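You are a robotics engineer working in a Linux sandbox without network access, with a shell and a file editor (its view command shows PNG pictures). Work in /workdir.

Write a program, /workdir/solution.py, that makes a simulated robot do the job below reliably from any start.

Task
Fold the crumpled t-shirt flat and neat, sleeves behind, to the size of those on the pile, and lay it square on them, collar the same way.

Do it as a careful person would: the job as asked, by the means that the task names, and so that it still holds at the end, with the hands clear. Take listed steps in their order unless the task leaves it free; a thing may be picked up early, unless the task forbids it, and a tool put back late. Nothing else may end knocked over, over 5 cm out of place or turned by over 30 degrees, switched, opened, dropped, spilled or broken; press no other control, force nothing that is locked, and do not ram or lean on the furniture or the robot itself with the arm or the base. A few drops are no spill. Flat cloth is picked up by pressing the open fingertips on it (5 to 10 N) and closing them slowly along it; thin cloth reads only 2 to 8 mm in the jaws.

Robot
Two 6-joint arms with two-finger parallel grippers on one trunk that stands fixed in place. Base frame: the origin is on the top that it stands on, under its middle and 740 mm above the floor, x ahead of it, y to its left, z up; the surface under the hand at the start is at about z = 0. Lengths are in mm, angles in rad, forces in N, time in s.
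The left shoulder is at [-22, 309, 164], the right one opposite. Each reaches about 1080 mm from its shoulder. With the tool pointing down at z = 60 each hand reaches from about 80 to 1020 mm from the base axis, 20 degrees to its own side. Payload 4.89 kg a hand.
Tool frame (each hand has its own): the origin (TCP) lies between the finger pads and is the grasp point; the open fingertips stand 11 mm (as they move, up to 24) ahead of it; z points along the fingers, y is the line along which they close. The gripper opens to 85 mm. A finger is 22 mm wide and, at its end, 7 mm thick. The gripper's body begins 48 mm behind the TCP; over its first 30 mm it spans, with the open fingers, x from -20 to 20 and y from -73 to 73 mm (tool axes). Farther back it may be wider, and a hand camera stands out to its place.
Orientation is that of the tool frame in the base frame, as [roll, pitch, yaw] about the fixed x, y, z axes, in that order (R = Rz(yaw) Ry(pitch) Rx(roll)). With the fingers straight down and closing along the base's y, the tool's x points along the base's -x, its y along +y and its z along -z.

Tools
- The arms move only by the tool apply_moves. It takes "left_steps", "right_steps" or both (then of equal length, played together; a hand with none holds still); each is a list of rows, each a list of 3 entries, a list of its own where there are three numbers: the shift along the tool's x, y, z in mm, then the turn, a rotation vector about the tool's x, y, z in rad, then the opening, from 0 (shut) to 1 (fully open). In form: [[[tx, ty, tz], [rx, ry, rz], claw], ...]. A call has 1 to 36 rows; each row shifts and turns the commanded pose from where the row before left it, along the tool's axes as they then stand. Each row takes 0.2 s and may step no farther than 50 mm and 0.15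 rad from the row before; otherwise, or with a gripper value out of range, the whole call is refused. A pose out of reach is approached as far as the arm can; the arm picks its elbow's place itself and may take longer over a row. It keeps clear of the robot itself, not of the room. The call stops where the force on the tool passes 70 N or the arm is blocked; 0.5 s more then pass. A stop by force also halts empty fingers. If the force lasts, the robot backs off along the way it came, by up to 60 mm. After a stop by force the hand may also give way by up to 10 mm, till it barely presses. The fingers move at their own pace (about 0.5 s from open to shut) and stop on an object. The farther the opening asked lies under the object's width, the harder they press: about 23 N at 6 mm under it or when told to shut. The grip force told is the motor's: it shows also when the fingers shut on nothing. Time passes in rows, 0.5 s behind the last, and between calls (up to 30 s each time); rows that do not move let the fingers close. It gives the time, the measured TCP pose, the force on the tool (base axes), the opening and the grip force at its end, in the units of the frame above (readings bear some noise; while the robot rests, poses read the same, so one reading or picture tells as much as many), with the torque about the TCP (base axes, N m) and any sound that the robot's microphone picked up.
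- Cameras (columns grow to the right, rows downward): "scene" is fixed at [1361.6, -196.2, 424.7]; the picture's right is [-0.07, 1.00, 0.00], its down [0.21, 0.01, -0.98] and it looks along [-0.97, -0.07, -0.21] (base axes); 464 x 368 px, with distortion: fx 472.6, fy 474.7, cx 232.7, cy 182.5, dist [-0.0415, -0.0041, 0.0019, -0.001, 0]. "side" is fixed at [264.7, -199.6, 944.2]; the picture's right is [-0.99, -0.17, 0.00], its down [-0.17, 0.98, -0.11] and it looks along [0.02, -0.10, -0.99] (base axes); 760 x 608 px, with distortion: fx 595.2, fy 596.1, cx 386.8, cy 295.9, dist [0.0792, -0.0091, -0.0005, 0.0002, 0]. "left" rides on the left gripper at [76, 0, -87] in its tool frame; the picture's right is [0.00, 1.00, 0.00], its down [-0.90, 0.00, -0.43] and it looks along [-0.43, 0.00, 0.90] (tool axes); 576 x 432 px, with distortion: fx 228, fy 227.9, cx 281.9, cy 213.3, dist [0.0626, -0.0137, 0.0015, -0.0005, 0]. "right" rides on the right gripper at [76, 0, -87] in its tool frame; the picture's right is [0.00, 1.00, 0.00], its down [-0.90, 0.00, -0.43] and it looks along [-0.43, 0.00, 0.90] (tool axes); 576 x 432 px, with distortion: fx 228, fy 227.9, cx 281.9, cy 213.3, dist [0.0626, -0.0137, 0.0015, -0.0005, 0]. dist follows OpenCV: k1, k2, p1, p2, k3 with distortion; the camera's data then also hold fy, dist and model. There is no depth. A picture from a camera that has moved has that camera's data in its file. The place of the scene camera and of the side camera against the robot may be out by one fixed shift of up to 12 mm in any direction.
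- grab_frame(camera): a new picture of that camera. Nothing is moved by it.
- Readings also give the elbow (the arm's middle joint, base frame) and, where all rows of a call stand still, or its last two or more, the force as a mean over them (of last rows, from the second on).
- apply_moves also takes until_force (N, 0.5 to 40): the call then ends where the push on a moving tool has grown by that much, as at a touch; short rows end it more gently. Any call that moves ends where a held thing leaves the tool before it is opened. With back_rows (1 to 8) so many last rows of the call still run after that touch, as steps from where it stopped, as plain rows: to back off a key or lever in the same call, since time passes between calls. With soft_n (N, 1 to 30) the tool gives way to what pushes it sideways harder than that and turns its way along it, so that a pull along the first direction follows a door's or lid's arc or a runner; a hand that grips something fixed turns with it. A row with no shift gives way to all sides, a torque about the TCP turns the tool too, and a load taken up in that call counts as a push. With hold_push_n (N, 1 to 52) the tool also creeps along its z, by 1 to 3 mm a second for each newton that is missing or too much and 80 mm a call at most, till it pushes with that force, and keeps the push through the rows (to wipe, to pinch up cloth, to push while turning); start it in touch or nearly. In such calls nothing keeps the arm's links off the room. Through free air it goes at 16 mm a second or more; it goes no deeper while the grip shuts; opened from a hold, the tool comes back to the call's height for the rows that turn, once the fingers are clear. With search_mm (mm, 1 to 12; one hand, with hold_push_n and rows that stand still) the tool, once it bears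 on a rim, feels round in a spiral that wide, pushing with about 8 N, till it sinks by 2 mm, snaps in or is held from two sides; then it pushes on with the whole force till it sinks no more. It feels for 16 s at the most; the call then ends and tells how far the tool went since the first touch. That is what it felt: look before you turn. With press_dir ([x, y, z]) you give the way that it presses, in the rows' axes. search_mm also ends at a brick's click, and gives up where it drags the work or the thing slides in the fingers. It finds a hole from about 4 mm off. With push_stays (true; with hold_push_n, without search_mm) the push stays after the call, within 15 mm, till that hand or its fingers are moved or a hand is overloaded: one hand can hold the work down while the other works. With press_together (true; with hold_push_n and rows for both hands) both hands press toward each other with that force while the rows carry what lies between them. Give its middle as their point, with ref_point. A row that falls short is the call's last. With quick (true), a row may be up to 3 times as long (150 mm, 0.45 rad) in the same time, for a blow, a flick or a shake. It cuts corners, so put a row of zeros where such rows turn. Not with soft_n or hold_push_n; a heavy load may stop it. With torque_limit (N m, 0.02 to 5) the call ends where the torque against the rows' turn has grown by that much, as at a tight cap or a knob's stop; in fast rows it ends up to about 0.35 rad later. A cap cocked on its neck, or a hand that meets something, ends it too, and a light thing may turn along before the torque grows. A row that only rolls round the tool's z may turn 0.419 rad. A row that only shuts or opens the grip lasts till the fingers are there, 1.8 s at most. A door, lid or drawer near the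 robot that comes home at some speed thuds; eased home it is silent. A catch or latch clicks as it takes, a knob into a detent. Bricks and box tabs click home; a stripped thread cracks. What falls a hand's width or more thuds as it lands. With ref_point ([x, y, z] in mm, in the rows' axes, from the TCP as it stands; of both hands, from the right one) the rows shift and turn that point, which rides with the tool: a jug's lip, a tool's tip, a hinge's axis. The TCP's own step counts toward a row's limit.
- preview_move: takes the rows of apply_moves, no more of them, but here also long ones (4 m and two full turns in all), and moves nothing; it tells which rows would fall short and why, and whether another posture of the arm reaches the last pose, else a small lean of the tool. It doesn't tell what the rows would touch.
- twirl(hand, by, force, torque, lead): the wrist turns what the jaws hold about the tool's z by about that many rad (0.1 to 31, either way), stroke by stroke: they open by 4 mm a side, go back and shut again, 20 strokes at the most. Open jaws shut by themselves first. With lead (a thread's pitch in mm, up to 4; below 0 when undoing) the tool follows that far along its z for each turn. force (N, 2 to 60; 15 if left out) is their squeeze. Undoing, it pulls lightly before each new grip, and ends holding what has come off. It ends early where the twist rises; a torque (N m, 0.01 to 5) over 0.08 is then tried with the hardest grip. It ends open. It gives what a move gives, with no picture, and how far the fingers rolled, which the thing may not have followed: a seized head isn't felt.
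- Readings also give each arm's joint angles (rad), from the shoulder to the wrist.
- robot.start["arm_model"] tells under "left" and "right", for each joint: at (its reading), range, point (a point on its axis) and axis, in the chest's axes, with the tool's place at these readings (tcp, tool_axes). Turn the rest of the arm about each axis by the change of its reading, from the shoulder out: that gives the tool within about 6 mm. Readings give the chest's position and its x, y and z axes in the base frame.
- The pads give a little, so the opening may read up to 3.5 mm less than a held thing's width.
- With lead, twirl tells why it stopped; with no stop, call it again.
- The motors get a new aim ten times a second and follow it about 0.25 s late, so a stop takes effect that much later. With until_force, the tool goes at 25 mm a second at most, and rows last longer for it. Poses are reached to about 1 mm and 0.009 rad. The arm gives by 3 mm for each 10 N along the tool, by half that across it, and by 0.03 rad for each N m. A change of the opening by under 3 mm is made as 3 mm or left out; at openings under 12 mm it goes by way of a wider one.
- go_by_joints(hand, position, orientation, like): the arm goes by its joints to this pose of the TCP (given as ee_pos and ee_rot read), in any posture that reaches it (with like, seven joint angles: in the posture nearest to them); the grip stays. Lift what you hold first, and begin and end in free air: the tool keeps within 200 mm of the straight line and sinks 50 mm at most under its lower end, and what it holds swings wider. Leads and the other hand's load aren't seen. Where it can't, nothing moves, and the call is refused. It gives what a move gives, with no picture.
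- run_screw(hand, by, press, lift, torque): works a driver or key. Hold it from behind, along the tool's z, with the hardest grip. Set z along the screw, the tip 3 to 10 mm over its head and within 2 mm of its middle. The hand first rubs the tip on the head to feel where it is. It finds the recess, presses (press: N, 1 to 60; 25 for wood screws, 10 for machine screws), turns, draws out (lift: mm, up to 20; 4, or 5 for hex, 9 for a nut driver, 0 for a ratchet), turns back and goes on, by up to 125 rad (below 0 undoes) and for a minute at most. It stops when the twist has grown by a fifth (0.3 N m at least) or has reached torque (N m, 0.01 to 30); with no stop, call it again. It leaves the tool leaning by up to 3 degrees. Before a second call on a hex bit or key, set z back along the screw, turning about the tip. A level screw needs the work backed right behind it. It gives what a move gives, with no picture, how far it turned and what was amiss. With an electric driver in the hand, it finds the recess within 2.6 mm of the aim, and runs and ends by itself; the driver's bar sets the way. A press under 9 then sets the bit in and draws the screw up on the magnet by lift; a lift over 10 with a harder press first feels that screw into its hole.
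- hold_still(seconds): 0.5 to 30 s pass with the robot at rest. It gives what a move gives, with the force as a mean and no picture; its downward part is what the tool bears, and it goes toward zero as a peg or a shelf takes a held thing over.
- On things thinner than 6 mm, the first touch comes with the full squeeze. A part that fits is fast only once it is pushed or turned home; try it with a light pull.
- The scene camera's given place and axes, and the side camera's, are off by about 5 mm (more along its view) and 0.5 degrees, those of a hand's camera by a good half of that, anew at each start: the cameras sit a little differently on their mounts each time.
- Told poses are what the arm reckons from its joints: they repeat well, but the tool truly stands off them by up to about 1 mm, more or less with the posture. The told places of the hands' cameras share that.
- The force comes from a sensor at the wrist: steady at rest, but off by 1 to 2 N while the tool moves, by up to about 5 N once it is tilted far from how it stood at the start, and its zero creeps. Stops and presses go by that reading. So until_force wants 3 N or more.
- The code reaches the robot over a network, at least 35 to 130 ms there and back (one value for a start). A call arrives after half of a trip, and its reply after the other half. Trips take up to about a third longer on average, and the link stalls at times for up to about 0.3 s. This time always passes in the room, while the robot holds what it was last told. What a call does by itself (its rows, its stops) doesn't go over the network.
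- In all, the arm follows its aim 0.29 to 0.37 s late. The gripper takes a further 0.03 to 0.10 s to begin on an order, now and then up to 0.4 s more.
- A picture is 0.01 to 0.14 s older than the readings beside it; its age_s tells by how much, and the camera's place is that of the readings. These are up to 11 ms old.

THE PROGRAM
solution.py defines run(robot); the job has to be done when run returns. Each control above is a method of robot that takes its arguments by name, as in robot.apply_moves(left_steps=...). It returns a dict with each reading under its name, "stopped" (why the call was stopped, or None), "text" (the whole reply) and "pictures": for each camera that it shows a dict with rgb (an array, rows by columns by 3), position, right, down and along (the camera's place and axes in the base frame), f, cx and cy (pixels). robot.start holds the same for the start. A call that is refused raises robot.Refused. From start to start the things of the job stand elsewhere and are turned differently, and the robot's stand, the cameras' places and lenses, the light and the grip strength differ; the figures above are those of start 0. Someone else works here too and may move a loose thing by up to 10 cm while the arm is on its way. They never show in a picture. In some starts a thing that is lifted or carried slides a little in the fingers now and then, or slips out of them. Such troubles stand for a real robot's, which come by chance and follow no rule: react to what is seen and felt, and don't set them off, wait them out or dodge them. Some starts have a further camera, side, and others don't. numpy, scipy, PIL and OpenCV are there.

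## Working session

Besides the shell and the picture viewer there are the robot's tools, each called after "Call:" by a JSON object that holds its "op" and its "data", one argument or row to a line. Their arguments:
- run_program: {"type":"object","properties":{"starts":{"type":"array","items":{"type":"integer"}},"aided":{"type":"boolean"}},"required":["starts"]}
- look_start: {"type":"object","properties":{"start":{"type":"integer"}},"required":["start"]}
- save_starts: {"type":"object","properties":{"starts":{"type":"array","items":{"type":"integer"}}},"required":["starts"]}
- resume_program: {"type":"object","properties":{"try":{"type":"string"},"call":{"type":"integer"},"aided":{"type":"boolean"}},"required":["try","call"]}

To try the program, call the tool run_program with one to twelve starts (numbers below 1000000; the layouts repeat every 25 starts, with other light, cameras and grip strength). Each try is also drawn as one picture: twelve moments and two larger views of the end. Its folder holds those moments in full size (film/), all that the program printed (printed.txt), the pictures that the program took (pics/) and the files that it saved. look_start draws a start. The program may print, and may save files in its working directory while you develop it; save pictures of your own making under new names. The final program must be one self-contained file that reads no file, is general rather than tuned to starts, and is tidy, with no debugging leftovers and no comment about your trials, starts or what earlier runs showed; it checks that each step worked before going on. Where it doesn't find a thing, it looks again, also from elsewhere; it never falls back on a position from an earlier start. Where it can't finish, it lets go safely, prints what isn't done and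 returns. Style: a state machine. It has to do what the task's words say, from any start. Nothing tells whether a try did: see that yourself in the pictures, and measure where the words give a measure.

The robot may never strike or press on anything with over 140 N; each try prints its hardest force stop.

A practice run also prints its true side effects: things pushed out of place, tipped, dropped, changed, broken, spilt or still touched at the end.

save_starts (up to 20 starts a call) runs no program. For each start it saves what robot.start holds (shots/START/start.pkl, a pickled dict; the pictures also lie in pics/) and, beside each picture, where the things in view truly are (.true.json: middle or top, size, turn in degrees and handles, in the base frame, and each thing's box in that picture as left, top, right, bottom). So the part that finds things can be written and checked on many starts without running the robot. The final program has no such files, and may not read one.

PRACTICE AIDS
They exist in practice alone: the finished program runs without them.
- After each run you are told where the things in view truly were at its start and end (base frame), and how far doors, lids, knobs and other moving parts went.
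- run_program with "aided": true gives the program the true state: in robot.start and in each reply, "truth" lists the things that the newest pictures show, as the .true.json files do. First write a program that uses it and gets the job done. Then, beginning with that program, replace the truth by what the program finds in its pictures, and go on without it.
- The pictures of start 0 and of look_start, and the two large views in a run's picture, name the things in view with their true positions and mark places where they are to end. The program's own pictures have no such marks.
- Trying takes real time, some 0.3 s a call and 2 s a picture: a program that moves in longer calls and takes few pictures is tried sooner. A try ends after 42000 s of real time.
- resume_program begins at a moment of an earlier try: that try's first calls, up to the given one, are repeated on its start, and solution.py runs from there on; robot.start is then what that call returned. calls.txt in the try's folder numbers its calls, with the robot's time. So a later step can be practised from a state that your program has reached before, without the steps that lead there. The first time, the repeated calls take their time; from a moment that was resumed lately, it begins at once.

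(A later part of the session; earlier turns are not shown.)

```bash
cd /workdir; ls; wc -l src/*.py; cat src/core.py
```

```text
pics
runs
shots
solution.py
src
start0
tools
view
    59 src/base0.py
   363 src/core.py
   298 src/core_old.py
    97 src/dev.py
    16 src/e1.py
    25 src/e10.py
    34 src/e2.py
    18 src/e3.py
   104 src/e4.py
    22 src/e5.py
    25 src/e6.py
    24 src/e7.py
    35 src/e8.py
    23 src/e9.py
   458 src/job.py
   444 src/job_P.py
   439 src/job_P2.py
   465 src/job_T.py
   471 src/job_V1.py
   461 src/job_X.py
   482 src/job_Y.py
   497 src/job_Z.py
   298 src/see.py
   253 src/see_V1.py
   298 src/see_Y.py
   281 src/see_Z.py
  1205 src/solution_019.py
  7195 total
import math
from collections import namedtuple

import cv2
import numpy as np
from scipy.spatial.transform import Rotation

HANDS = ("left", "right")
QUARTER = math.pi / 2
UP = np.array([0.0, 0.0, 1.0])


# ---------------------------------------------------------------- geometry

def unit(v):
    v = np.asarray(v, float)
    return v / max(np.linalg.norm(v), 1e-9)


def dist(a, b):
    return float(np.linalg.norm(np.asarray(a, float)[:2] - np.asarray(b, float)[:2]))


def heading(v):
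    return math.atan2(v[1], v[0])


def direction(angle):
    return np.array([math.cos(angle), math.sin(angle)])


def wrap(angle, period=2 * math.pi):
    return (angle + period / 2) % period - period / 2


def tool_axes(pose):
    """A pose is x, y, z, yaw and the lean (x, y) of the fingers out of straight down."""
    lean = Rotation.from_rotvec([pose[5], -pose[4], 0.0])
    return (lean * Rotation.from_euler("z", pose[3])).as_matrix() @ np.diag([-1.0, 1.0, -1.0])


def pose_of(position, axes, near_yaw):
    z = axes[:, 2]
    lean = unit(z[:2]) * math.acos(np.clip(-z[2], -1, 1))
    upright = Rotation.from_rotvec([-lean[1], lean[0], 0.0]).as_matrix() @ axes
    yaw = near_yaw + wrap(heading(-upright[:, 0]) - near_yaw)
    return np.r_[position, yaw, lean]


def clearance(limbs, others):
    """The smallest gap between two sets of capsules."""
    (a, ra), (b, rb) = ((np.concatenate([np.linspace(p, q, 9) for p, q, _ in group]),
                         np.repeat([radius for _, _, radius in group], 9)) for group in (limbs, others))
    return float((np.linalg.norm(a[:, None] - b, axis=2) - ra[:, None] - rb).min())


# ---------------------------------------------------------------- the robot

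class Stopped(Exception):
    """A move ended early: the cloth slipped out, or an arm met something."""


class Arm:
    """The build of one arm, its readings, and the pose and opening that it was last told."""
    UPPER, FORE, LINK, OFFSET, WRIST, FINGER = 425.0, 392.0, 100.0, 133.0, 242.0, 26.0
    NEAREST, SPAN, BACK = 280.0, 790.0, -160.0
    LEANS = np.array([(x, y) for x in range(-36, 37) for y in range(-36, 37) if math.hypot(x, y) <= 36]) * 0.04

    def __init__(self, name, start):
        self.name = name
        self.base = np.array(start["arm_model"][name]["point"][0]) + start["chest position"]
        self.side = np.sign(self.base[1])
        self.opening, self.holding = 1.0, False
        self.read(start)
        self.pose = pose_of(self.position, self.turn, 0.0)

    def read(self, reply):
        self.position = np.array(reply[self.name + "_ee_pos"], float)
        self.turn = Rotation.from_euler("xyz", reply[self.name + "_ee_rot"]).as_matrix()
        self.force = np.array(reply[self.name + "_contact_force"], float)
        self.width = reply[self.name + "_width"]

    def plane(self, wrist):
        """The heading of the arm's plane, and how far along it a wrist place lies."""
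        x, y = wrist[..., 0] - self.base[0], wrist[..., 1] - self.base[1]
        radius = np.maximum(np.hypot(x, y), self.OFFSET + 1)
        return np.arctan2(y, x) + self.side * np.arcsin(self.OFFSET / radius), np.sqrt(radius ** 2 - self.OFFSET ** 2)

    def rise(self, far, high):
        """The upper arm's slope that brings the forearm's end so far out and up."""
        span = np.hypot(far, high)
        bend = (self.UPPER ** 2 + span ** 2 - self.FORE ** 2) / (2 * self.UPPER * span)
        return np.arctan2(high, far) + np.arccos(np.clip(bend, -1, 1))

    def limbs(self, pose=None):
        """The arm as capsules (end, end, radius), as it stands or at a pose."""
        tcp, (x, y, z) = (self.position, self.turn.T) if pose is None else (pose[:3], tool_axes(pose).T)
        base, wrist = self.base, tcp - self.WRIST * z
        ahead = np.r_[direction(self.plane(wrist)[0]), 0]
        out = self.side * np.cross(ahead, UP)
        link = self.side * unit(np.cross(out, z))
        knee = wrist - self.OFFSET * out - self.LINK * link
        rise = self.rise((knee - base) @ ahead, knee[2] - base[2])
        elbow = base + self.UPPER * (math.cos(rise) * ahead + math.sin(rise) * UP)
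        return [(base * [1, 1, 0], base + 20 * UP, 78), (base, base + 163 * out, 68),
                (base + 138 * out, elbow + 138 * out, 60), (elbow + 163 * out, elbow + 7 * out, 68),
                (elbow + 7 * out, knee + 7 * out, 50), (knee - 13 * out, knee + self.OFFSET * out, 52),
                (wrist - 120 * link, wrist, 52), (wrist - 25 * z, tcp - 90 * z, 52),
                (tcp - 90 * z + 76 * x, tcp - 90 * z, 30), (tcp - 60 * z - 45 * y, tcp - 60 * z + 45 * y, 32),
                (tcp - 60 * z, tcp + 10 * z, 15 + self.width / 2)]

    def reaches(self, place, leans, slack=0.0):
        """For each lean of the tool, whether the arm gets to the place clear of its own base."""
        angle = np.maximum(np.linalg.norm(leans, axis=-1), 1e-6)
        z = np.stack([leans[..., 0] * np.sin(angle) / angle, leans[..., 1] * np.sin(angle) / angle, -np.cos(angle)], -1)
        wrist = np.asarray(place, float) - self.WRIST * z
        plane, far = self.plane(wrist)
        ahead = z[..., 0] * np.cos(plane) + z[..., 1] * np.sin(plane)
        outward = np.arctan2(ahead, -z[..., 2])
        knee = far - self.LINK * np.cos(outward), wrist[..., 2] - self.base[2] - self.LINK * np.sin(outward)
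        elbow = self.base[0] + self.UPPER * np.cos(self.rise(*knee)) * np.cos(plane) + np.minimum(163 * self.side * np.sin(plane), -25)
        nearest = self.NEAREST - np.interp(place[2], [300, 600], [0, 90])
        return ((np.hypot(far, self.OFFSET) > nearest - slack) & (np.hypot(*knee) < self.SPAN + slack)
                & (elbow > self.BACK - slack) & (np.hypot(ahead, z[..., 2]) > 0.45))

    def lean_for(self, place, along=None, prefer=(0.0, 0.0), slack=0.0):
        """The lean nearest to the preferred one, best along a given line, that reaches a place."""
        prefer = np.asarray(prefer, float)
        if self.reaches(place, prefer, slack):
            return prefer
        leans = self.LEANS[self.reaches(place, self.LEANS, slack)]
        if not len(leans):
            return unit(np.asarray(place[:2]) - self.base[:2]) * 1.2
        cost = np.linalg.norm(leans - prefer, axis=1)
        if along is not None:
            cost += 2.5 * np.abs((leans - prefer) @ [-along[1], along[0]])
        return leans[np.argmin(cost)]

    def at(self, place, yaw=None, along=None, prefer=(0.0, 0.0)):
        return np.r_[place, self.pose[3] if yaw is None else yaw, self.lean_for(place, along, prefer)]

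    def tips_at(self, place, yaw, along=None, prefer=(0.0, 0.0)):
        """The pose that puts the shut fingertips at a place."""
        pose = self.at(place + self.FINGER * UP, yaw, along, prefer)
        pose[:3] = place - self.FINGER * tool_axes(pose)[:, 2]
        return pose

    @property
    def tips(self):
        return self.position + self.FINGER * self.turn[:, 2]

    def can_roll(self, pose):
        return abs(self.plane(pose[:3] - self.WRIST * tool_axes(pose)[:, 2])[0] - pose[3]) < 2.85

    def way(self, begin, end, count):
        """Evenly spaced poses from one to another, leaning where the straight way is out of reach."""
        poses = np.linspace(begin, end, count + 1)
        knots = np.linspace(begin, end, 7)
        if not all(self.reaches(knot[:3], knot[4:], 15.0) for knot in knots[1:-1]):
            for knot in knots[1:-1]:
                knot[4:] = self.lean_for(knot[:3], prefer=knot[4:], slack=5.0)
            for axis in (4, 5):
                poses[:, axis] = np.interp(np.linspace(0, 6, count + 1), range(7), knots[:, axis])
        return poses


class Rig:
    """Both arms: straight moves, the fingers and the hands' cameras."""

    def __init__(self, robot):
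        self.robot, self.time = robot, 0.0
        self.arm = {hand: Arm(hand, robot.start) for hand in HANDS}

    def __getitem__(self, hand):
        return self.arm[hand]

    def play(self, rows, **options):
        """Runs one call; returns why it failed, if it did."""
        holders = [arm for arm in self.arm.values() if arm.holding and arm.opening == 0]
        reply = self.robot.apply_moves(**{hand + "_steps": r for hand, r in rows.items()}, **options)
        self.time = reply["time"]
        for arm in self.arm.values():
            arm.read(reply)
            arm.holding = arm.opening == 0 and arm.width > 1.15
        return reply["stopped"] or (None if all(arm.holding for arm in holders) else "the cloth slipped out")

    def resync(self, hands, always=False):
        for hand in hands:
            arm = self.arm[hand]
            if Rotation.from_matrix(arm.turn.T @ tool_axes(arm.pose)).magnitude() > 0.06:
                arm.pose = pose_of(arm.position, arm.turn, arm.pose[3])
            elif always or np.linalg.norm(arm.position - arm.pose[:3]) > 9:
                arm.pose = np.r_[arm.position, arm.pose[3:]]

    def tracks(self, paths, paces):
        """The poses of each row, the hands keeping step from one pose of their paths to the next."""
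        track = {hand: [self.arm[hand].pose] for hand in paths}
        most = 0.27 if max(paces) > 50 else 0.12
        for k, pace in enumerate(paces):
            ends = {hand: np.asarray(path[min(k, len(path) - 1)], float) for hand, path in paths.items()}
            least = max(np.linalg.norm((end - track[hand][-1])[:3]) / pace for hand, end in ends.items())
            for count in range(max(math.ceil(least), 1), 99):
                legs = {hand: self.arm[hand].way(track[hand][-1], end, count) for hand, end in ends.items()}
                steps = np.concatenate([np.diff(leg, axis=0) for leg in legs.values()])
                if np.hypot(steps[:, 3], np.linalg.norm(steps[:, 4:], axis=1)).max() < most:
                    break
            for hand, leg in legs.items():
                track[hand] += list(leg[1:])
        return track

    def room(self, paths):
        """The least gap between the two arms on their way through these poses."""
        track = self.tracks(paths, [60.0] * max(len(path) for path in paths.values()))
        count = len(next(iter(track.values())))
        limbs = [[arm.limbs(pose) for pose in track[hand][1:]] if hand in track else [arm.limbs()] * (count - 1)
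                 for hand, arm in self.arm.items()]
        return min(map(clearance, *limbs))

    def move(self, paths, pace=48.0, opening=None, **options):
        """Moves the hands together through their poses, at so many mm a row."""
        paces = np.broadcast_to(pace, max(len(path) for path in paths.values()))
        track, rows = self.tracks(paths, paces), {}
        for hand, poses in track.items():
            if opening is not None:
                self.arm[hand].opening = opening
            axes = [tool_axes(pose) for pose in poses]
            rows[hand] = [[(axes[i].T @ (poses[i + 1] - poses[i])[:3]).tolist(),
                           Rotation.from_matrix(axes[i].T @ axes[i + 1]).as_rotvec().tolist(), self.arm[hand].opening]
                          for i in range(len(poses) - 1)]
        if max(paces) > 50:
            options["quick"] = True
        for first in range(0, len(next(iter(rows.values()))), 36):
            stopped = self.play({hand: r[first:first + 36] for hand, r in rows.items()}, **options)
            for hand in paths:
                arm, poses = self.arm[hand], track[hand][first:first + 37]
                arm.pose = min(poses, key=lambda p: np.linalg.norm(p[:3] - arm.position)) if stopped else poses[-1]
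            self.resync(paths, always=bool(stopped))
            if stopped:
                raise Stopped(stopped)

    def fingers(self, hands, openings, **options):
        for hand in hands:
            self.arm[hand].opening = openings[-1]
        rows = [[[0, 0, 0], [0, 0, 0], float(opening)] for opening in openings]
        self.play({hand: rows for hand in hands}, **options)
        self.resync(hands, always=bool(options))

    def picture(self, camera):
        return View(self.robot.grab_frame(camera=camera)["pictures"][camera], camera, self.arm)


# ---------------------------------------------------------------- pictures

class View:
    """One picture of a hand's camera, with what of it is hidden by the robot."""

    def __init__(self, picture, camera, arms):
        self.rgb = np.asarray(picture["rgb"])
        self.place = np.array(picture["position"], float)
        self.axes = np.array([picture[k] for k in ("right", "down", "along")], float)
        self.focal = np.array([picture["f"], picture.get("fy", picture["f"])], float)
        self.centre = np.array([picture["cx"], picture["cy"]], float)
        self.lens = list(picture.get("dist", [0.0] * 5))
        self.clear = np.ones(self.rgb.shape[:2], np.uint8)
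        for hand, arm in arms.items():
            self.hide(arm.limbs()[:5] if hand == camera else arm.limbs())
        tips = arms[camera].position + 27 * arms[camera].turn[:, 2] + 14 * arms[camera].turn[:, 0]
        self.clear[int(self.project(tips)[1]):] = 0

    def hide(self, limbs):
        circle = np.array([direction(a) for a in np.linspace(0, 2 * math.pi, 12, endpoint=False)])
        for a, b, radius in limbs:
            for ball in np.linspace(a, b, int(np.linalg.norm(b - a) / 25) + 2):
                ray = ball - self.place
                far = np.linalg.norm(ray)
                if far < 1.1 * radius:
                    continue
                side = unit(np.cross(ray, self.axes[0] + 0.01))
                ring = ball + circle @ [side, np.cross(unit(ray), side)] * radius / math.sqrt(1 - (radius / far) ** 2)
                u, v, ok = self.project(ring)
                if ok.sum() >= 3:
                    cv2.fillConvexPoly(self.clear, cv2.convexHull(np.c_[u, v][ok].astype(np.int32)), 0)

    def project(self, points):
        local = (np.asarray(points, np.float32) - self.place.astype(np.float32)) @ self.axes.T.astype(np.float32)
        depth = np.maximum(local[..., 2], 1.0)
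        x, y = local[..., 0] / depth, local[..., 1] / depth
        r2 = np.minimum(x * x + y * y, 4.0)
        k1, k2, p1, p2, k3 = self.lens
        gain = 1 + r2 * (k1 + r2 * (k2 + r2 * k3))
        u = (x * gain + 2 * p1 * x * y + p2 * (r2 + 2 * x * x)) * float(self.focal[0]) + float(self.centre[0])
        v = (y * gain + 2 * p2 * x * y + p1 * (r2 + 2 * y * y)) * float(self.focal[1]) + float(self.centre[1])
        return u, v, (local[..., 2] > 1) & (x * x + y * y < 36)


class Plan:
    """Pictures laid together as seen from straight above, at one height; colours are relative to the table's."""
    LOW, HIGH, CELL, WORK = np.array([-100.0, -1020.0]), (800.0, 620.0), 2.0, 530.0

    def __init__(self, views, z=4.0):
        xs, ys = (np.arange(a, b, self.CELL, dtype=np.float32) for a, b in zip(self.LOW, self.HIGH))
        grid = np.stack(np.broadcast_arrays(xs[:, None], ys[None, :], np.float32(z)), -1)
        self.xy = grid[..., :2]
        best = np.zeros(grid.shape[:2], np.float32)
        self.colour = np.zeros(grid.shape, np.float32)
        for view in views:
            u, v, ok = view.project(grid)
            u, v = np.where(ok, u, -9).astype(np.float32), v.astype(np.float32)
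            seen = cv2.remap(view.clear, u, v, cv2.INTER_NEAREST) > 0
            seen &= (u > 2) & (v > 2) & (u < view.rgb.shape[1] - 3) & (v < view.rgb.shape[0] - 3)
            near = seen & (grid[..., 0] < self.WORK)
            if near.sum() < 500:
                continue
            colour = cv2.remap(cv2.GaussianBlur(view.rgb.astype(np.float32), (0, 0), 0.6) + 6, u, v, cv2.INTER_LINEAR)
            samples = colour[near][::7]
            colour /= np.median(samples[samples.sum(1) >= np.percentile(samples.sum(1), 75)], axis=0)
            ray = grid - view.place.astype(np.float32)
            worth = seen * np.abs(ray[..., 2]) * 1e6 / np.einsum("ijk,ijk->ij", ray, ray) ** 1.5
            better = worth > best
            best[better], self.colour[better] = worth[better], colour[better]
        self.seen = best > 0
        self.tint = np.log((self.colour[..., 2] + 1e-3) / (self.colour[..., 0] + 1e-3))
        self.blue = cv2.morphologyEx((self.tint > 0.5).astype(np.uint8), cv2.MORPH_OPEN, disc(1))
        sharp, soft = (cv2.GaussianBlur(self.colour.mean(2), (0, 0), size) + 1e-3 for size in (0.6, 3.0))
        self.grain = np.clip(sharp / soft - 1, -0.025, 0.025)

    def places(self, pixels):
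        return self.LOW + np.asarray(pixels, float).reshape(-1, 2)[:, ::-1] * self.CELL

    def pixels(self, places):
        return np.round((np.asarray(places, float).reshape(-1, 2) - self.LOW)[:, ::-1] / self.CELL).astype(np.int32)

    def sample(self, image, places):
        columns, rows = np.clip(self.pixels(places), 0, np.array(image.shape[1::-1]) - 1).T
        return image[rows, columns]

    def front_edge(self):
        """How far ahead the table ends: where the ground darkens most, in the median over its width."""
        light, ground = self.colour[..., 1], self.seen & (cv2.dilate(self.blue, disc(4)) == 0) & (self.xy[..., 0] > 300)
        fall = np.where(ground[:-6] & ground[6:], light[:-6] - light[6:], 0)
        columns = fall.max(0) > 0.15
        return float(np.median(self.xy[fall.argmax(0)[columns] + 3, 0, 0])) if columns.any() else math.inf


def disc(radius):
    return cv2.getStructuringElement(cv2.MORPH_ELLIPSE, (2 * radius + 1, 2 * radius + 1))


def signed_distance(inside):
    """The distance to a mask's border in cells, below zero within it."""
    within, without = (cv2.distanceTransform(m.astype(np.uint8), cv2.DIST_L2, 5) for m in (inside > 0, inside == 0))
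    return np.where(inside > 0, 0.5 - within, without - 0.5).astype(np.float32)


def patches(mask, least):
    """The mask's connected parts with their holes filled, the largest first."""
    contours = cv2.findContours(mask.astype(np.uint8), cv2.RETR_EXTERNAL, cv2.CHAIN_APPROX_NONE)[0]
    contours = sorted((c for c in contours if cv2.contourArea(c) * Plan.CELL ** 2 > least), key=cv2.contourArea)
    return [cv2.fillPoly(np.zeros(mask.shape, np.uint8), [c], 1) for c in contours[::-1]]


def rim(mask):
    return max(cv2.findContours(mask, cv2.RETR_EXTERNAL, cv2.CHAIN_APPROX_NONE)[0], key=len)[:, 0]
```

```bash
cd /workdir; cat src/see.py
```

```text
class Outline:
    """A t-shirt's outline, flat or folded down to a size: u across from the middle, v down from the collar's tips."""
    LENGTH, HALF, NECK = 660.0, 236.0, (0.0, 17.0)
    SIDE = np.array([(0, 17), (45, 12), (78, 0), (93, 18), (206, 68), (365, 185), (277, 307), (HALF, 283), (HALF, LENGTH)])
    CELL, LOW = 4.0, np.array([-1000.0, -700.0])
    AROUND = np.stack(np.meshgrid(*[[0, -1, 1]] * 3), -1).reshape(-1, 3) * [1 / 280, 1, 1]

    def __init__(self, width=None, length=LENGTH):
        side = self.SIDE if width is None else np.r_[self.SIDE[:4], [(width / 2, self.top(width / 2)), (width / 2, length)]]
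        self.corners = np.r_[side, side[:0:-1] * [-1, 1]]
        inside = np.zeros((2000, 2000), np.uint8)
        cv2.fillPoly(inside, [np.round(self.corners - self.LOW).astype(np.int32)], 1)
        self.field = np.ascontiguousarray(signed_distance(inside)[::int(self.CELL), ::int(self.CELL)])

    def outside(self, u, v):
        """How far points lie outside the outline; below zero within it."""
        column, row = (((np.atleast_2d(w) - low) / self.CELL).astype(np.float32) for w, low in zip((u, v), self.LOW))
        return cv2.remap(self.field, column, row, cv2.INTER_LINEAR, borderMode=cv2.BORDER_REPLICATE)

    @classmethod
    def top(cls, u):
        return float(np.interp(abs(u), cls.SIDE[:6, 0], cls.SIDE[:6, 1]))

    @staticmethod
    def material(poses, spots):
        """The (u, v) of spots; a pose is the shirt's turn and the (u, v) of the spots' origin."""
        turn, u, v = (np.reshape(poses, (-1, 3))[:, k, None].astype(np.float32) for k in range(3))
        a, b = np.asarray(spots, np.float32).reshape(-1, 2).T
        return u + b * np.cos(turn) + a * np.sin(turn), v + b * np.sin(turn) - a * np.cos(turn)

    @staticmethod
    def spots(pose, points):
        du, dv = (np.reshape(points, (-1, 2)) - pose[1:]).T
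        return np.c_[du * math.sin(pose[0]) - dv * math.cos(pose[0]), du * math.cos(pose[0]) + dv * math.sin(pose[0])]

    def settle(self, pose, spots, weights, stiffness=0.0, steps=(8, 6, 4, 3, 2, 1, 1)):
        """The pose near a given one that best lays the outline on spots of a border."""
        first = pose
        for step in steps:
            tries = pose + self.AROUND * step
            costs = np.minimum(np.abs(self.outside(*self.material(tries, spots))), 10 + 2 * step) @ weights
            pose = tries[np.argmin(costs / weights.sum() + stiffness * np.abs(tries - first) @ [280, 1, 1])]
        return pose


class Frame:
    """Axes on the table: a along a line, b to its right."""

    def __init__(self, origin, along):
        self.origin, self.along = np.asarray(origin, float), unit(along)
        self.across, self.stretch = self.along[::-1] * [1, -1], 1.0

    def local(self, places):
        return (np.reshape(places, (-1, 2)) - self.origin) @ np.array([self.along / self.stretch, self.across]).T

    def world(self, spots):
        return self.origin + np.reshape(spots, (-1, 2)) @ np.array([self.along * self.stretch, self.across])


class Sight:
    """What one look shows of the loose shirt: where it lies, and where the table is bare."""

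    def __init__(self, plan, cloth, known):
        self.plan, self.cloth = plan, cloth
        self.bare = known & (1 - cloth)
        self.gap = signed_distance(cloth) * plan.CELL
        self.middle = plan.xy[cloth > 0].mean(0)
        self.rim = plan.places(rim(cloth))
        self.border = self.rim[plan.sample(cv2.erode(known | cloth, disc(3)), self.rim) > 0]
        self.area = float(cloth.sum()) * plan.CELL ** 2

    def depth(self, places):
        return -self.plan.sample(self.gap, places)

    def inward(self, place, depth):
        """The nearest place that lies so deep within the cloth, and the way in."""
        deep = self.plan.xy[self.gap <= -min(depth, -self.gap.min())]
        grip = deep[np.argmin(np.linalg.norm(deep - place, axis=1))].astype(float)
        cloth = self.plan.xy[self.cloth > 0]
        return grip, heading(cloth[np.linalg.norm(cloth - grip, axis=1) < 90].mean(0) - place)

    def shows_front(self, places):
        """Whether the print or the deep curve of the front's neck band is seen; places maps (u, v) to the table."""
        turns = np.linspace(-0.9, 0.9, 34)
        band = np.concatenate([np.c_[wide * np.sin(turns), 5 + deep * np.cos(turns)] for wide, deep in ((84, 90), (66, 70))])
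        darkness = max(-self.plan.sample(self.plan.grain, places(band + shift)).mean() for shift in np.mgrid[-6:7:3, -10:11:2].reshape(2, -1).T)
        chest = cv2.fillConvexPoly(np.zeros_like(self.cloth), self.plan.pixels(places([(-120, 130), (120, 130), (120, 250), (-120, 250)])), 1)
        printed = ((chest > 0) & (self.gap < -8) & (self.plan.tint < 0.5) & self.plan.seen).sum() * self.plan.CELL ** 2
        self.signs = darkness * 1000, printed
        return bool(darkness > 0.0085 or printed > 100)


FLAT = Outline()
Grip = namedtuple("Grip", "point place half cost")


class Lay:
    """The outline fitted to a shirt that lies folded over once, along the line that it was held by."""
    MIRROR, STRETCHES = np.array([[1, 1], [1, -1]]), (0.97, 0.985, 1.0, 1.015, 1.03, 1.045)

    def __init__(self, sight, held):
        """held are the places where the hands let go."""
        self.sight = sight
        self.crease = self.find_crease(held)
        sparse = np.zeros(sight.cloth.shape, bool)
        sparse[::18, ::18] = True
        groups = [sight.border[::max(1, len(sight.border) // 130)], sight.plan.xy[sparse & (sight.gap < -12)],
                  sight.plan.xy[sparse & (sight.bare > 0) & (sight.gap > 12) & (sight.gap < 170)]]
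        groups = [spots[spots[:, 1] > 18] for spots in map(self.crease.local, groups)]
        self.kind = np.concatenate([np.full(len(spots), k) for k, spots in enumerate(groups)])
        self.spots = np.concatenate(groups)
        self.held = self.crease.local(held) * [1, 0]
        nearest = np.linalg.norm(self.spots[:, None] - self.held, axis=2).min(1)
        weights = np.interp(nearest, [60, 200], [0.3, 1.0]) * np.array([1.0, 0.5, 0.5])[self.kind]
        self.weights = (weights / max(weights[self.kind == 0].sum(), 1)).astype(np.float32)
        self.halves, self.misfit = self.search() if len(groups[0]) > 20 else (np.zeros((2, 3)), 9.0)
        self.collar = None
        collar, support = self.fitted(Outline.NECK, range(-60, 61, 15), 0.0)
        if support > 0.65:
            self.collar = collar

    def find_crease(self, held):
        crease = Frame(np.mean(held, axis=0), np.subtract(*held))
        for band in (70, 25, 10):
            a, b = crease.local(self.sight.border).T
            on = (np.abs(a) < dist(*held) / 2 - 50) & (np.abs(b) < band)
            if on.sum() > 30:
                slope, offset = np.polyfit(a[on], b[on], 1)
                crease = Frame(crease.origin + offset * crease.across, crease.along + slope * crease.across)
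        return crease

    def misfits(self, halves, stretch, cap, step=1):
        """How badly each pair of poses, for the half as it lies and the half folded over, explains the sight."""
        spots, kind = self.spots[::step] / [stretch, 1], self.kind[::step]
        out = np.minimum(*(FLAT.outside(*FLAT.material(halves[:, k], spots * self.MIRROR[k])) for k in (0, 1)))
        wrong = np.maximum(out * (kind != 2), -out * (kind != 1))
        loose = np.clip(FLAT.outside(*FLAT.material(halves.mean(1), self.held)) - 30, 0, 100).sum(1)
        apart = np.abs(halves[:, 0] - halves[:, 1]) @ [280, 1, 1]
        return np.minimum(wrong, cap) @ self.weights[::step] * step / cap + loose / 400 + apart / 1000 + abs(stretch - 1) / 2

    def refine(self, halves, stretch, rounds):
        moves = np.concatenate([Outline.AROUND[:, None] * np.array(which)[:, None] for which in ((1, 1), (1, 0), (0, 1))])
        for step, cap, keep in rounds:
            tries = halves[:keep, None] + moves * step
            costs = self.misfits(tries.reshape(-1, 2, 3), stretch, cap).reshape(len(tries), -1)
            halves = tries[range(len(tries)), costs.argmin(1)][np.argsort(costs.min(1))]
        return float(costs.min()), stretch, halves

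    def search(self):
        """Tries all poses coarsely, then refines the best with the shirt a little longer or shorter."""
        grid = np.meshgrid(np.radians(np.arange(-180, 180, 6)), np.arange(0, 250, 25), np.arange(50, 660, 25))
        halves = np.stack(grid, -1).reshape(-1, 1, 3).repeat(2, axis=1)
        halves = halves[np.argsort(self.misfits(halves, 1.0, 45, 2))]
        halves = self.refine(halves, 1.0, ((14, 40, 120), (12, 35, 100), (10, 30, 70), (8, 30, 50)))[2]
        rounds = ((12, 25, 24), (8, 25, 16), (8, 25, 10), (6, 25, 8), (4, 25, 5), (4, 25, 3), (2, 25, 2), (2, 25, 1), (1, 25, 1))
        misfit, self.crease.stretch, halves = min(self.refine(halves, stretch, rounds) for stretch in self.STRETCHES)
        self.held[:, 0] /= self.crease.stretch
        return halves[0], misfit

    def half_of(self, point):
        return int(sum(FLAT.spots(pose, point)[0, 1] for pose in self.halves) < 0)

    def on_half(self, half, pose, points):
        return self.crease.world(FLAT.spots(pose, points) * self.MIRROR[half])

    def place(self, point, pose=None):
        half = self.half_of(point)
        return self.on_half(half, self.halves[half] if pose is None else pose, point)[0]

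    def fitted(self, point, shifts=(0,), stiffness=0.06):
        """The pose by the border round one point alone, and how much of that border bears it out."""
        half = self.half_of(point)
        pose = self.collar if self.collar is not None and half == self.half_of(Outline.NECK) else self.halves[half]
        centre = FLAT.spots(pose, point)[0]
        spots = self.crease.local(self.sight.border)
        spots = spots[spots[:, 1] > 18] * self.MIRROR[half] - centre
        if len(spots) == 0:
            return pose, 0.0
        weights = np.exp(-(np.sum(spots ** 2, axis=1) / 140 ** 2) ** 2) + 1e-6
        poses = [FLAT.settle(np.r_[pose[0], point] + [0, shift, 0], spots, weights, stiffness) for shift in shifts]
        off = np.abs(FLAT.outside(*FLAT.material(poses, spots)))
        best = np.argmin(np.minimum(off, 12) @ weights)
        return np.r_[poses[best][0], np.ravel(FLAT.material(poses[best], -centre))], (off[best] < 7) @ weights * Plan.CELL / 250

    def locate(self, point):
        pose, support = self.fitted(point)
        return self.place(point, pose), support

    def grip(self, point):
        """A pinch at a point of the shirt, if nothing but that part of it would be caught."""
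        place, support = self.locate(point)
        a, b = self.crease.local(place)[0]
        other = 1 - self.half_of(point)
        clear = FLAT.outside(*FLAT.material(self.halves[other], [a, b] * self.MIRROR[other]))[0, 0]
        if b < 40 or clear < 4 or support < 0.35 or self.sight.depth(place)[0] < 4:
            return None
        return Grip(point, place, 1 - other, 60 * max(0.0, 0.7 - support) + 1.2 * max(0.0, 26 - clear))

    def way(self, grip, step):
        """The heading of a step in (u, v) from a grip."""
        return heading(np.subtract(*self.on_half(grip.half, self.halves[grip.half], [step, (0, 0)])))

    def chest(self, points):
        """Where points of the half with the collar lie."""
        half = self.half_of(Outline.NECK)
        return self.on_half(half, self.halves[half] if self.collar is None else self.collar, points)


def median(values, otherwise):
    return float(np.median(values)) if len(values) else otherwise


def sides(sight, frame, first, last):
    """Where the cloth's two sides lie across some axes, over a stretch along them; nan for a side that is not seen."""
    a, b = frame.local(sight.border).T
    return np.array([median(b[(a > first) & (a < last) & (way * b > 100)], math.nan) for way in (1, -1)])


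class End:
    """A straight end of the shirt's body, the hem or a fold: axes with a from its middle into the cloth."""

    def __init__(self, sight, into, depth):
        """into is roughly the way into the cloth, depth how far in its sides lie open."""
        def outermost(frame):
            a = frame.local(sight.border)[:, 0]
            return a < a.min() + 14

        frame = max((Frame(sight.middle, direction(into + turn)) for turn in np.arange(-0.5, 0.5, 0.01)), key=lambda f: outermost(f).sum())
        on = outermost(frame)
        for _ in range(3 if on.sum() > 40 else 0):
            a, b = frame.local(sight.border).T
            slope, offset = np.polyfit(b[on], a[on], 1)
            frame = Frame(frame.origin + offset * frame.along, frame.along - slope * frame.across)
            on = np.abs(frame.local(sight.border)[:, 0]) < 7
        self.straight = on.sum() * Plan.CELL
        plus, minus = sides(sight, frame, 15, depth)
        self.width = plus - minus
        self.frame = Frame(frame.origin + np.nan_to_num((plus + minus) / 2) * frame.across, frame.along)

    def is_whole(self):
        return abs(self.width - 2 * Outline.HALF) < 28 and self.straight > 220


class Doubled:
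    """The shirt folded across once, the chest on top: its fold, and the chest's pose by the shoulders' outline."""

    def __init__(self, sight, length):
        self.fold = End(sight, 0.0, 55)
        spots = self.fold.frame.local(sight.border)
        spots = spots[(spots[:, 0] > length - 110) & (np.abs(spots[:, 1]) < 185)]
        self.pose, self.misfit = np.array([0.0, 0.0, length]), math.inf
        if len(spots) > 80:
            self.pose = FLAT.settle(self.pose, spots, np.ones(len(spots)), steps=(10, 8, 6, 6, 4, 3, 2, 2, 1, 1, 1))
            self.misfit = float(np.minimum(np.abs(FLAT.outside(*FLAT.material(self.pose, spots))), 30).mean())
        self.skew, self.aside, self.length = self.pose

    def places(self, points):
        return self.fold.frame.world(FLAT.spots(self.pose, points))


class Packet:
    """A folded shirt's silhouette: its size, and axes with a from the collar's tips to the far end."""

    def __init__(self, sight, along=None):
        middle, sides, angle = cv2.minAreaRect(sight.rim.astype(np.float32))
        ways = [direction(math.radians(angle) + k * QUARTER) for k in range(4)]
        ways = ways[int(sides[0] < sides[1])::2] if along is None else [max(ways, key=lambda way: way @ along)]
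        border = sight.border if len(sight.border) > 50 else sight.rim
        self.misfit, self.frame, self.width, self.length = min((self.fit(border, middle, way) for way in ways), key=lambda f: f[0])
        self.border = self.frame.local(border)
        a, b = self.border.T
        self.bulge = float(max(np.abs(b).max() - self.width / 2, a.max() - self.length, -a.min()))

    @property
    def middle(self):
        return self.frame.world([self.length / 2, 0])[0]

    @staticmethod
    def fit(border, middle, way):
        frame = Frame(middle, way)
        for _ in range(2):
            a, b = frame.local(border).T
            sides = [(side * b > 0.3 * np.ptp(b)) & (a > a.min() + 70) & (a < a.max() - 25) for side in (1, -1)]
            if min(on.sum() for on in sides) < 12:
                return math.inf, frame, 0.0, 0.0
            lines = [np.polyfit(a[on], b[on], 1) for on in sides]
            slope, offset = np.mean(lines, axis=0)
            frame = Frame(frame.origin + offset * frame.across, frame.along + slope * frame.across)
        width = float(lines[0][1] - lines[1][1])
        a, b = frame.local(border).T
        top = (a < a.min() + 70) & (np.abs(b) < width / 2 - 15)
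        shoulders = median(a[top] - [Outline.top(u) for u in b[top]], a.min())
        length = median(a[(a > a.max() - 50) & (np.abs(b) < width / 2 - 25)], a.max()) - shoulders
        frame = Frame(frame.origin + shoulders * frame.along, frame.along)
        a, b = frame.local(border).T
        return float(np.abs(Outline(width, length).outside(b, a)).mean()), frame, width, length
```

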